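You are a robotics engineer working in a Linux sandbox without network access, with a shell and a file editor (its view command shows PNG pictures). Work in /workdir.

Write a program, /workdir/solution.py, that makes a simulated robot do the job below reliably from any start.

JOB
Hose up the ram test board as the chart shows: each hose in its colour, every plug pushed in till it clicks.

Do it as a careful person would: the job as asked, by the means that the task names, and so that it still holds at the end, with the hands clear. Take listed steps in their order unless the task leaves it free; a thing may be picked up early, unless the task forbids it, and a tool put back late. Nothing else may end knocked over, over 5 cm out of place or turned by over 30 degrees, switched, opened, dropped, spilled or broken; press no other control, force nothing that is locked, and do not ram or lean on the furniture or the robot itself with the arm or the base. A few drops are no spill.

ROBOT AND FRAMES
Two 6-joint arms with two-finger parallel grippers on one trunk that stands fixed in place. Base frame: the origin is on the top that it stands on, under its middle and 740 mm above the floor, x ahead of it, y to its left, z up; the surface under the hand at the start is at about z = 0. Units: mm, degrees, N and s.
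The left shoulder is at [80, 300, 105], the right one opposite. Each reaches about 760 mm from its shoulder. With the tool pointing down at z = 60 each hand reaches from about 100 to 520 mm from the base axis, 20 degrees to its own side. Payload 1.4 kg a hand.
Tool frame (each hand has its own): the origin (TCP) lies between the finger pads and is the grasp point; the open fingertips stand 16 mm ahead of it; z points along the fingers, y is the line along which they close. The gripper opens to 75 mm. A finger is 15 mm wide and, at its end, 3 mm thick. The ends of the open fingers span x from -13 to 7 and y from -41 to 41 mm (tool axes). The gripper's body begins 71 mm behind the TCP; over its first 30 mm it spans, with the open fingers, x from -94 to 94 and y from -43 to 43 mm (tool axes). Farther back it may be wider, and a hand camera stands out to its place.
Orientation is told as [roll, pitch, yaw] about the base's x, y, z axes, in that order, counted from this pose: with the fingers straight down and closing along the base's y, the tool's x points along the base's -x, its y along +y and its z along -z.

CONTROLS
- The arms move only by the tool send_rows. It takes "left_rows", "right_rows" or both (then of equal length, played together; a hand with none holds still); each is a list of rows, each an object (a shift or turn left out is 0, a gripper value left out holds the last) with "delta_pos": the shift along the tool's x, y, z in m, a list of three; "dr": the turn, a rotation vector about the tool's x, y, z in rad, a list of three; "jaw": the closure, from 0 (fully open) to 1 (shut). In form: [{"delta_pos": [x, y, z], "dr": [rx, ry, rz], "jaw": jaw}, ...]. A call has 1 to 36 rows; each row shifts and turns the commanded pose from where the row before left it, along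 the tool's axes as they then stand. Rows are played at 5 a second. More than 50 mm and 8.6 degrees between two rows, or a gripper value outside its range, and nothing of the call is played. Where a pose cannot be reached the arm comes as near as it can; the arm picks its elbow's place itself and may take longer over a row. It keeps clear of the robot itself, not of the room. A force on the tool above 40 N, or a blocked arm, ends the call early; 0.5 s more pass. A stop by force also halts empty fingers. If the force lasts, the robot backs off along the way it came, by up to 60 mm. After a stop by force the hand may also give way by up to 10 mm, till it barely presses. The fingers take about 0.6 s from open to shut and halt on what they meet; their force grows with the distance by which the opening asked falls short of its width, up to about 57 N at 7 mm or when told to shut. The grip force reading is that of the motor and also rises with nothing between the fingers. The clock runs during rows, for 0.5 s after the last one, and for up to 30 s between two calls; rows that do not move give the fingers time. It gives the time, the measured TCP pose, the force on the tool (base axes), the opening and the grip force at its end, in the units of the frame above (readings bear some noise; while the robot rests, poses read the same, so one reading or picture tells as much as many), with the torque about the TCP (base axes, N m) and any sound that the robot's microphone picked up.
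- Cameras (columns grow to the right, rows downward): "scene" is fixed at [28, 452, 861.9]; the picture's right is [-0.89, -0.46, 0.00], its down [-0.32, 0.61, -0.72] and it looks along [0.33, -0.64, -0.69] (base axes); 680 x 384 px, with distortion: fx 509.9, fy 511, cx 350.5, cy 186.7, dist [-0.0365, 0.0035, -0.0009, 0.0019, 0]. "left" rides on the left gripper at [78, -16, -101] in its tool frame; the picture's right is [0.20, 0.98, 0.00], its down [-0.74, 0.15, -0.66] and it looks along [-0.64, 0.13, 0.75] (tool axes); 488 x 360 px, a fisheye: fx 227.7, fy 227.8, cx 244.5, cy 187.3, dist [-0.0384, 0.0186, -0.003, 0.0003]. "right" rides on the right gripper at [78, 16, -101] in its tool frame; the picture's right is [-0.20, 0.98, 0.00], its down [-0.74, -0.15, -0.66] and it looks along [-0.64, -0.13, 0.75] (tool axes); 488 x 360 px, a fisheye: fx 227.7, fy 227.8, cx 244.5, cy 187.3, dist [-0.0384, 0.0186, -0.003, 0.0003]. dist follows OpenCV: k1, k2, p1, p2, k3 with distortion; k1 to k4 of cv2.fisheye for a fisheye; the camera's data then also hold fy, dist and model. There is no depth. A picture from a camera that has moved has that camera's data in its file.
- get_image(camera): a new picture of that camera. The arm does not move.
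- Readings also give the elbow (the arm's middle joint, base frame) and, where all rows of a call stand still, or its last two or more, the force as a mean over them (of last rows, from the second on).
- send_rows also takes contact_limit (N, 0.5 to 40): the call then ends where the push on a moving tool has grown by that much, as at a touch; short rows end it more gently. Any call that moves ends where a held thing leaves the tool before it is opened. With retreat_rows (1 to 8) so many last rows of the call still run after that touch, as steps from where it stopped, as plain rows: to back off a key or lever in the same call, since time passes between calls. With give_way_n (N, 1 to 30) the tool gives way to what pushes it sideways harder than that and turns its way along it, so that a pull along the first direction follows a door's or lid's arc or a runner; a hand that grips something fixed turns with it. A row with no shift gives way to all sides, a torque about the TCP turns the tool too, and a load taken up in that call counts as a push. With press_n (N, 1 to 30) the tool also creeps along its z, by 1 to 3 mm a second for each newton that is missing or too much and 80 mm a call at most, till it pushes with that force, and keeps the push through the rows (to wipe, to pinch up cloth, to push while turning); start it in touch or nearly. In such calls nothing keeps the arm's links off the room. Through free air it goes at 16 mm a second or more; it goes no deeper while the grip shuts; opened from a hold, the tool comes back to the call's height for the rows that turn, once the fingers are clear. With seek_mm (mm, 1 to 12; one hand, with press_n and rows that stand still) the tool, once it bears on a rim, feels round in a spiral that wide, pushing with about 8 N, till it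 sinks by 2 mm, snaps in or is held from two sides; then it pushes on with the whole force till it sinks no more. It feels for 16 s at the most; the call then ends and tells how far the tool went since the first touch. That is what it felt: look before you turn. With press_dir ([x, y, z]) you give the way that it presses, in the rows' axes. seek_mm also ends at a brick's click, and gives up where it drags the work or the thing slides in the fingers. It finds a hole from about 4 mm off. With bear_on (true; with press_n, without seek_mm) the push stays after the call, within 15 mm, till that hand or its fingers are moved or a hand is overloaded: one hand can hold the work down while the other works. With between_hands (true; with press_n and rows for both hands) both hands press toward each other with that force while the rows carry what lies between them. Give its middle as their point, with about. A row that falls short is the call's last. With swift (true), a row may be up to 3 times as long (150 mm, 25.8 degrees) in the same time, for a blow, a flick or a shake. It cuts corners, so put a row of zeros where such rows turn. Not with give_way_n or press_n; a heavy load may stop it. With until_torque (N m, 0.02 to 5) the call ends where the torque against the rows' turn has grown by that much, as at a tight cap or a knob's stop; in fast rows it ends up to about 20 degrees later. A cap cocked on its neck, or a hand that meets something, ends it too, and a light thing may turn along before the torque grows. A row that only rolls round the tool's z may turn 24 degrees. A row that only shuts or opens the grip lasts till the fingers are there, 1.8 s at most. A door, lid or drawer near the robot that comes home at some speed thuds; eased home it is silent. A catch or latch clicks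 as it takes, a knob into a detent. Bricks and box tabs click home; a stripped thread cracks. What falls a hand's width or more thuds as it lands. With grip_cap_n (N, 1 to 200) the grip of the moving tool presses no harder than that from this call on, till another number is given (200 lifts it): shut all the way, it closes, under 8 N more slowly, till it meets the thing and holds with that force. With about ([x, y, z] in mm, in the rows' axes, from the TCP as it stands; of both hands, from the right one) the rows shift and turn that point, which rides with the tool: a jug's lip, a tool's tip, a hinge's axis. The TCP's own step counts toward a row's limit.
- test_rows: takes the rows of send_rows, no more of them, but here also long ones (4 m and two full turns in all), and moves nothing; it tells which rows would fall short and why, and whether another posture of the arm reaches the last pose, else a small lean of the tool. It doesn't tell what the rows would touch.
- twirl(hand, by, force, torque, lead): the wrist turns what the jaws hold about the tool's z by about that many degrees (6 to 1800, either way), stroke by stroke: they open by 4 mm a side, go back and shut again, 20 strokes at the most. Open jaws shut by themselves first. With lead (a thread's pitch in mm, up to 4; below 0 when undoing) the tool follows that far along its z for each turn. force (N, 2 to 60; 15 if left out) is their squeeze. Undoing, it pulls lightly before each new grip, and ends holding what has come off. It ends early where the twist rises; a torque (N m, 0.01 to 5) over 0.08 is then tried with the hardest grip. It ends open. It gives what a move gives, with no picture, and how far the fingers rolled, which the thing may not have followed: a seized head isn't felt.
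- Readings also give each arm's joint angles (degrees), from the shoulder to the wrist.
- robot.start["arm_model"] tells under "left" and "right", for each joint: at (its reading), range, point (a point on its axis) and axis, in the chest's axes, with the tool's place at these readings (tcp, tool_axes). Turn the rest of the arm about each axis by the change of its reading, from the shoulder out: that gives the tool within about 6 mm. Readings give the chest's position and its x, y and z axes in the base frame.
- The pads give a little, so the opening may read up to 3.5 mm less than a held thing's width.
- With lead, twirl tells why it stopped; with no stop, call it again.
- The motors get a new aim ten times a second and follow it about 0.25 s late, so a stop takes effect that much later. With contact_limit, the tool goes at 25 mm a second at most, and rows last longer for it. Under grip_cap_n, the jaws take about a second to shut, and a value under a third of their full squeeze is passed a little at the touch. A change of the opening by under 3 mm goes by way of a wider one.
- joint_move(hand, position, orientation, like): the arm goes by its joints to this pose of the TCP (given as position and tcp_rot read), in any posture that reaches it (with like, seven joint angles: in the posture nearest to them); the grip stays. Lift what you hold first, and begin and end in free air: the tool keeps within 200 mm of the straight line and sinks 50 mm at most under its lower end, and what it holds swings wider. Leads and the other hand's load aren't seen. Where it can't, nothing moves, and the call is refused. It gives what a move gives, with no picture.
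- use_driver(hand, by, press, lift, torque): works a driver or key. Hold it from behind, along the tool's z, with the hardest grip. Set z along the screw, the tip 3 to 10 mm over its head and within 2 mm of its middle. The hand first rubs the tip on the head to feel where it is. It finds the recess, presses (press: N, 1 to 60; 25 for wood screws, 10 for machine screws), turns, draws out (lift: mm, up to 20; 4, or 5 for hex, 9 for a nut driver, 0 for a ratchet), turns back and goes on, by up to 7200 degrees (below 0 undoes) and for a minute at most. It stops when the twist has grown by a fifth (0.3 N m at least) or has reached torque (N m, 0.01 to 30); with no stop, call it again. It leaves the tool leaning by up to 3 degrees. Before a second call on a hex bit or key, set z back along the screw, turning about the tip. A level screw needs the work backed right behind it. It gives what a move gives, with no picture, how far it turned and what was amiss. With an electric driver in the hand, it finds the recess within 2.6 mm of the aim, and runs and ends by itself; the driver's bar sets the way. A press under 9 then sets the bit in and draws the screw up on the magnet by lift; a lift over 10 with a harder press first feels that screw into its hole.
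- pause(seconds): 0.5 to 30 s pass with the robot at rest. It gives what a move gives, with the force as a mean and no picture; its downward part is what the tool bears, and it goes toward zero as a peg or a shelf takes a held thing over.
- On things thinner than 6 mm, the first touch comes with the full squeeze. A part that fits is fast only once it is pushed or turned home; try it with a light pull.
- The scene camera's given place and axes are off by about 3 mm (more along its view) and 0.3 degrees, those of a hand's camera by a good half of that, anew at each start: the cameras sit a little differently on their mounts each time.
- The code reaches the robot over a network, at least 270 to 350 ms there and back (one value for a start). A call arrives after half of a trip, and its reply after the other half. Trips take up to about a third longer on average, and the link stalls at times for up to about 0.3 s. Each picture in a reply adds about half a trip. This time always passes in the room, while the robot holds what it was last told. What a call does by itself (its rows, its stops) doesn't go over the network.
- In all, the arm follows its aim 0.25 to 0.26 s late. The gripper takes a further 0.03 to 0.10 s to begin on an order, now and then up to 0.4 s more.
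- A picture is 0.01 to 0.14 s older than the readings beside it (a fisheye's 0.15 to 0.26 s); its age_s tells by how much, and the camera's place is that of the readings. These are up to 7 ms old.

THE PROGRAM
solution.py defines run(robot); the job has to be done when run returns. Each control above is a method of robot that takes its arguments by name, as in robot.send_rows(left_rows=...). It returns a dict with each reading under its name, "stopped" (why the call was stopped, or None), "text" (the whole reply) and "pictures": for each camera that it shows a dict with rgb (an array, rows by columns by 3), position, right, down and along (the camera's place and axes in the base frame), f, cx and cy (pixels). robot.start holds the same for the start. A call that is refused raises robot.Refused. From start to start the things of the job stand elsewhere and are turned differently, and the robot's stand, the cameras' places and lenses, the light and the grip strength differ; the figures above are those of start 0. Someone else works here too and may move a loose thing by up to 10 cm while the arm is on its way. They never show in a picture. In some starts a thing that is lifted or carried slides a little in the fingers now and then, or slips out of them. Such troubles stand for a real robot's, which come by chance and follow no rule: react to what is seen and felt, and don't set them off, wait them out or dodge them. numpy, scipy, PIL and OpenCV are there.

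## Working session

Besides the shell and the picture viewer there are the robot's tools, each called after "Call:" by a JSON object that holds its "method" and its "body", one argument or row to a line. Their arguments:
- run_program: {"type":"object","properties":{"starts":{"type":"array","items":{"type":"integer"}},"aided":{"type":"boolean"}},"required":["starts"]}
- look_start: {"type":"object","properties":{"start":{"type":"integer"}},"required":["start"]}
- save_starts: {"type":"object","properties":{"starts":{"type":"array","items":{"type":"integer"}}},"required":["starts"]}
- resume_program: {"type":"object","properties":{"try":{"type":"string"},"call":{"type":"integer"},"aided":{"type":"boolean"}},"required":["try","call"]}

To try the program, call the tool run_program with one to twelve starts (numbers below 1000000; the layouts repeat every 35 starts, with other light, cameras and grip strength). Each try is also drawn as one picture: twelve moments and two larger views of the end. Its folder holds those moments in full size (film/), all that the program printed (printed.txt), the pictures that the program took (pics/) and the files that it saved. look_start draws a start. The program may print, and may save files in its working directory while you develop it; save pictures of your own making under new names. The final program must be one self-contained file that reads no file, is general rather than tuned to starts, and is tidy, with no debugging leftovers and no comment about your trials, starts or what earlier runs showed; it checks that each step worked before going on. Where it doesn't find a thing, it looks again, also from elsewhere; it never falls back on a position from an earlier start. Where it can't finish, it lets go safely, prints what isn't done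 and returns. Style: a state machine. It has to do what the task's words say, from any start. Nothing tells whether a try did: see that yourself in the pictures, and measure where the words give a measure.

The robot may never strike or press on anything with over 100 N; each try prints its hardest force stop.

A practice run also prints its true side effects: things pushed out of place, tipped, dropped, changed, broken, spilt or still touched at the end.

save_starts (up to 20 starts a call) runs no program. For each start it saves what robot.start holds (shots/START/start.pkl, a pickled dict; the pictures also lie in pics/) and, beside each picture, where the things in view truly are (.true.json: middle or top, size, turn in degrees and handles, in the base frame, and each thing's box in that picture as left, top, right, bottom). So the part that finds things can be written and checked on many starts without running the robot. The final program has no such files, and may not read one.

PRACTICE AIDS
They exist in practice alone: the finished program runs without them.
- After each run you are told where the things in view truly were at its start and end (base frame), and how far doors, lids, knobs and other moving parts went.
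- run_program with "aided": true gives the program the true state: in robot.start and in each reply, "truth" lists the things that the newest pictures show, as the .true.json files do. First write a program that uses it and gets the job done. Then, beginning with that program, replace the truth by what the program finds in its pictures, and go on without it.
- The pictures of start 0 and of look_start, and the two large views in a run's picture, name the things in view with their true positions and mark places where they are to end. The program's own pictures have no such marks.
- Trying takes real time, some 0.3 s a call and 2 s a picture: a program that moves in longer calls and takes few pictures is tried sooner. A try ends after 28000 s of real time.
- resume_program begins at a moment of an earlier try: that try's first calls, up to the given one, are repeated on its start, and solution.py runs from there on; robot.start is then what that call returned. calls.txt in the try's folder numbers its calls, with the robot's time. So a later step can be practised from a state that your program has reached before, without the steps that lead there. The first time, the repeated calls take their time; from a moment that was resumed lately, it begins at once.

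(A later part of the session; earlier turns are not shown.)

View /workdir/view/a.png

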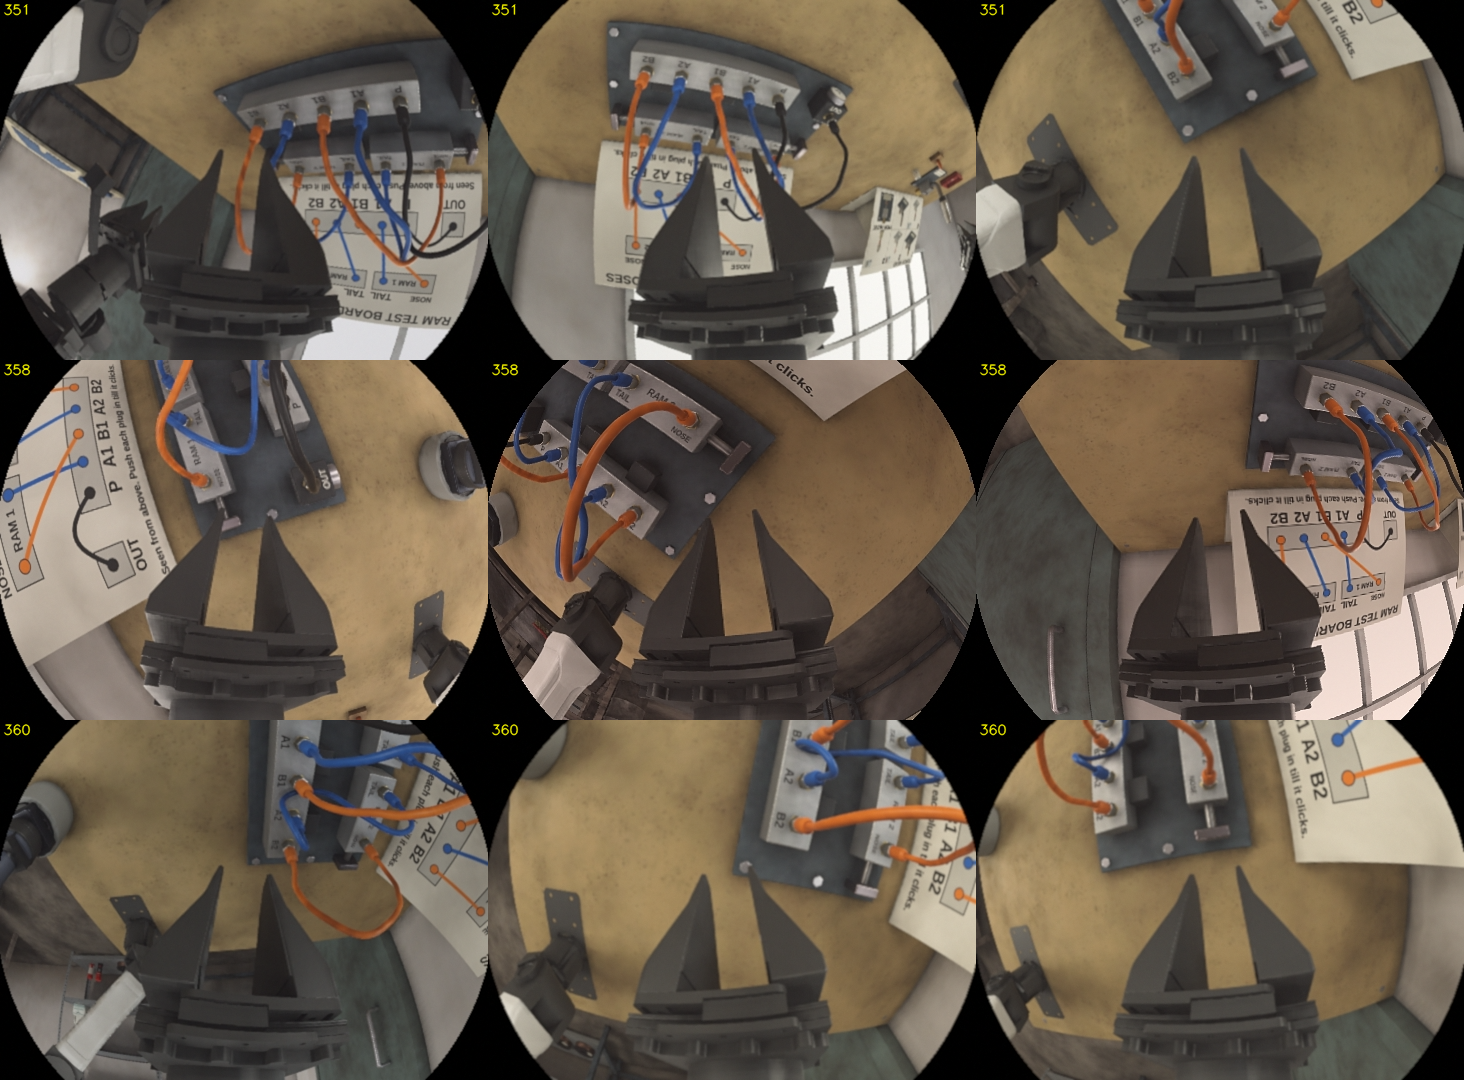

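```bash
cd /workdir && cmp solution.py final_b.py && echo "tested file" && wc -l solution.py && grep -nE "open\(|pickle|imread|imwrite|truth|import (os|sys|json)|TODO|debug|\brun [0-9]|trial" solution.py; grep -n "print(" solution.py; sed -n 1,30p solution.py; tail -5 solution.py; grep -nE "^\s*#|  # " solution.py | cut -c1-170 | head -90
```

```text
tested file
1900 solution.py
1299:                print(f'{state.__name__}: {trouble}')
1894:                print(f'Not done: the {colour} hose from {a} to {b}')
1896:            print('Not done: a plug was heard to come out of its port')
"""Hoses up the ram test board.

The hand cameras first find the board's ports, which also tell where the arms truly are. Then, hose by hose, one hand
picks up a plug, the other one takes the far plug as it hangs, and each feels its plug into its port and pushes till
the click is heard. A last look at the board checks the work. The state machine is the class Job, at the end.
"""
from collections import namedtuple
from contextlib import suppress
from functools import cache, partial, reduce
from itertools import permutations, product

import cv2
import numpy as np
from scipy.sparse.csgraph import dijkstra
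from scipy.spatial.transform import Rotation as Rot

# ---------------------------------------------------------------- geometry (mm, degrees); most of it works on stacks

UP = np.array([0.0, 0.0, 1.0])
TOOL_DOWN = np.diag([-1.0, 1.0, -1.0])
RANDOM = np.random.default_rng(0)


def about(axis, deg):
    """Rotation about the x, y or z axis (0, 1, 2)."""
    a, i, j = np.radians(deg), (axis + 1) % 3, (axis + 2) % 3
    R = np.zeros(np.shape(a) + (3, 3))
    R[..., axis, axis] = 1
    R[..., i, i] = R[..., j, j] = np.cos(a)
    R[..., j, i], R[..., i, j] = np.sin(a), -np.sin(a)
            print('Not done: a plug was heard to come out of its port')


def run(robot):
    Job(robot).run()
17:# ---------------------------------------------------------------- geometry (mm, degrees); most of it works on stacks
127:# ---------------------------------------------------------------- arm kinematics
137:FOOT = dict(DRAWN_FOOT)  # where each arm truly stands, as far as the survey knows
192:# ---------------------------------------------------------------- cameras
235:# ---------------------------------------------------------------- the board, and the arms' true poses
380:# ---------------------------------------------------------------- shapes: hands, arms, hoses and what is in the way
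385:# Balls as x, y, z, radius and the room that they want; a finger's y counts from its pad.
394:KEEP_OFF = np.r_[np.full(HAND, 11.0), np.full(len(LINK_RADII), 20.0)]  # each ball's margin toward the other arm
396:# Boxes in the board's frame, as two corners: its plate and blocks, then the wall and the neighbours.
512:        self.links, self.anchor = [], None  # the ports of the hoses that are in, and of one that is in with one plug
513:        self.parked = None  # the port in whose mouth that hose's other plug stands
514:        self.reached_for = None  # the port of a plug that is to be taken, and so is not in the way
584:# ---------------------------------------------------------------- seeing plugs
620:# Pairs of patches, in the hose's colour and beside it: both sides of the sleeve, both of the hose, and the sleeve's end.
638:    if colour == 'black':  # it may stand before dark things, so any step in shade counts
731:# ---------------------------------------------------------------- holding plugs
734:SLANTS = np.arange(55.0, 64.1, 3.0)  # at others, the hand's body meets the hose or its camera the table
793:# ---------------------------------------------------------------- moving the arms
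798:SOFTNESS = np.array([0.8, 0.78, 0.85, 5.9, 6.6, 6.5])  # degrees for each N m
800:MORE_THAN_NUT = 26.0  # a plug that is seen to be bright farther back has swung or slid in the fingers
953:        oval = (toward(60.0 * k) * [1.2, 0.9, 0]) @ about(2, heading(plug[:3, 0])).T  # the tip's place is least sure ahead
1053:            tight = carried * np.minimum((ends[0][..., 2, 0] + 0.2) / 0.45, 0.95)  # or the hose falls over the hand
1078:        cost = cost + sum(np.maximum(q[:, 0, 0] - 100, 0) / 12 for q in joints.values())  # or the trunk hems an arm in
1177:        loose = np.clip(2 - gravity_torques(hand, inverse(hand, tools))[:, 0], 0, 2)  # a shoulder without load has play
1185:# ---------------------------------------------------------------- which hose next, and which hand to which port
1187:# The chart: each hose's colour and its two ports.
1191:PUSHES = [(14, 2.0), (18, 4.5)]  # the force, and by how many degrees the plug is rocked meanwhile
1194:RESTING_SPAN, RESTING_FORCE = 190.0, 7.0  # for a plug that is stood loosely in a port's mouth
1196:# A plug's way to a port: a cost for each heading of the hand and each slant of its grip, and the hose's share of it.
1263:# ---------------------------------------------------------------- the job
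1265:# Tries at a port: how far ahead to set the plug's tip, its pitch, how wide to feel round and for how many rows.
1271:# How a hose was seen to hang: its far plug's pose in the held plug's frame, and a cost for taking it at each heading.
1301:                if self.setbacks % 6 == 0:  # new grips may help where new tries do not
1338:    # ------------------------------------------------ getting to know the board and the arms
1402:    # ------------------------------------------------ finding and picking up a plug
1434:        if self.setbacks:  # the hose may have fallen on the board, many of whose parts look like a black plug
1529:        if exact[:3, 2] @ plug[:3, 2] < 0.97:  # one more view cannot overturn the axis
1533:        if score_of([near], self.colour, exact) < (0.3 if rig.dangling else 0.5):  # a hanging plug may be backlit
1591:    # ------------------------------------------------ getting both plugs into the hands
1688:    # ------------------------------------------------ plugging in
1704:            for pitch in PITCHES if sunk else []:  # it is in the port's mouth, so it must stand askew in the fingers
1799:    # ------------------------------------------------ when one plug is in, and the other one cannot follow at once
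1855:    # ------------------------------------------------ the end
```

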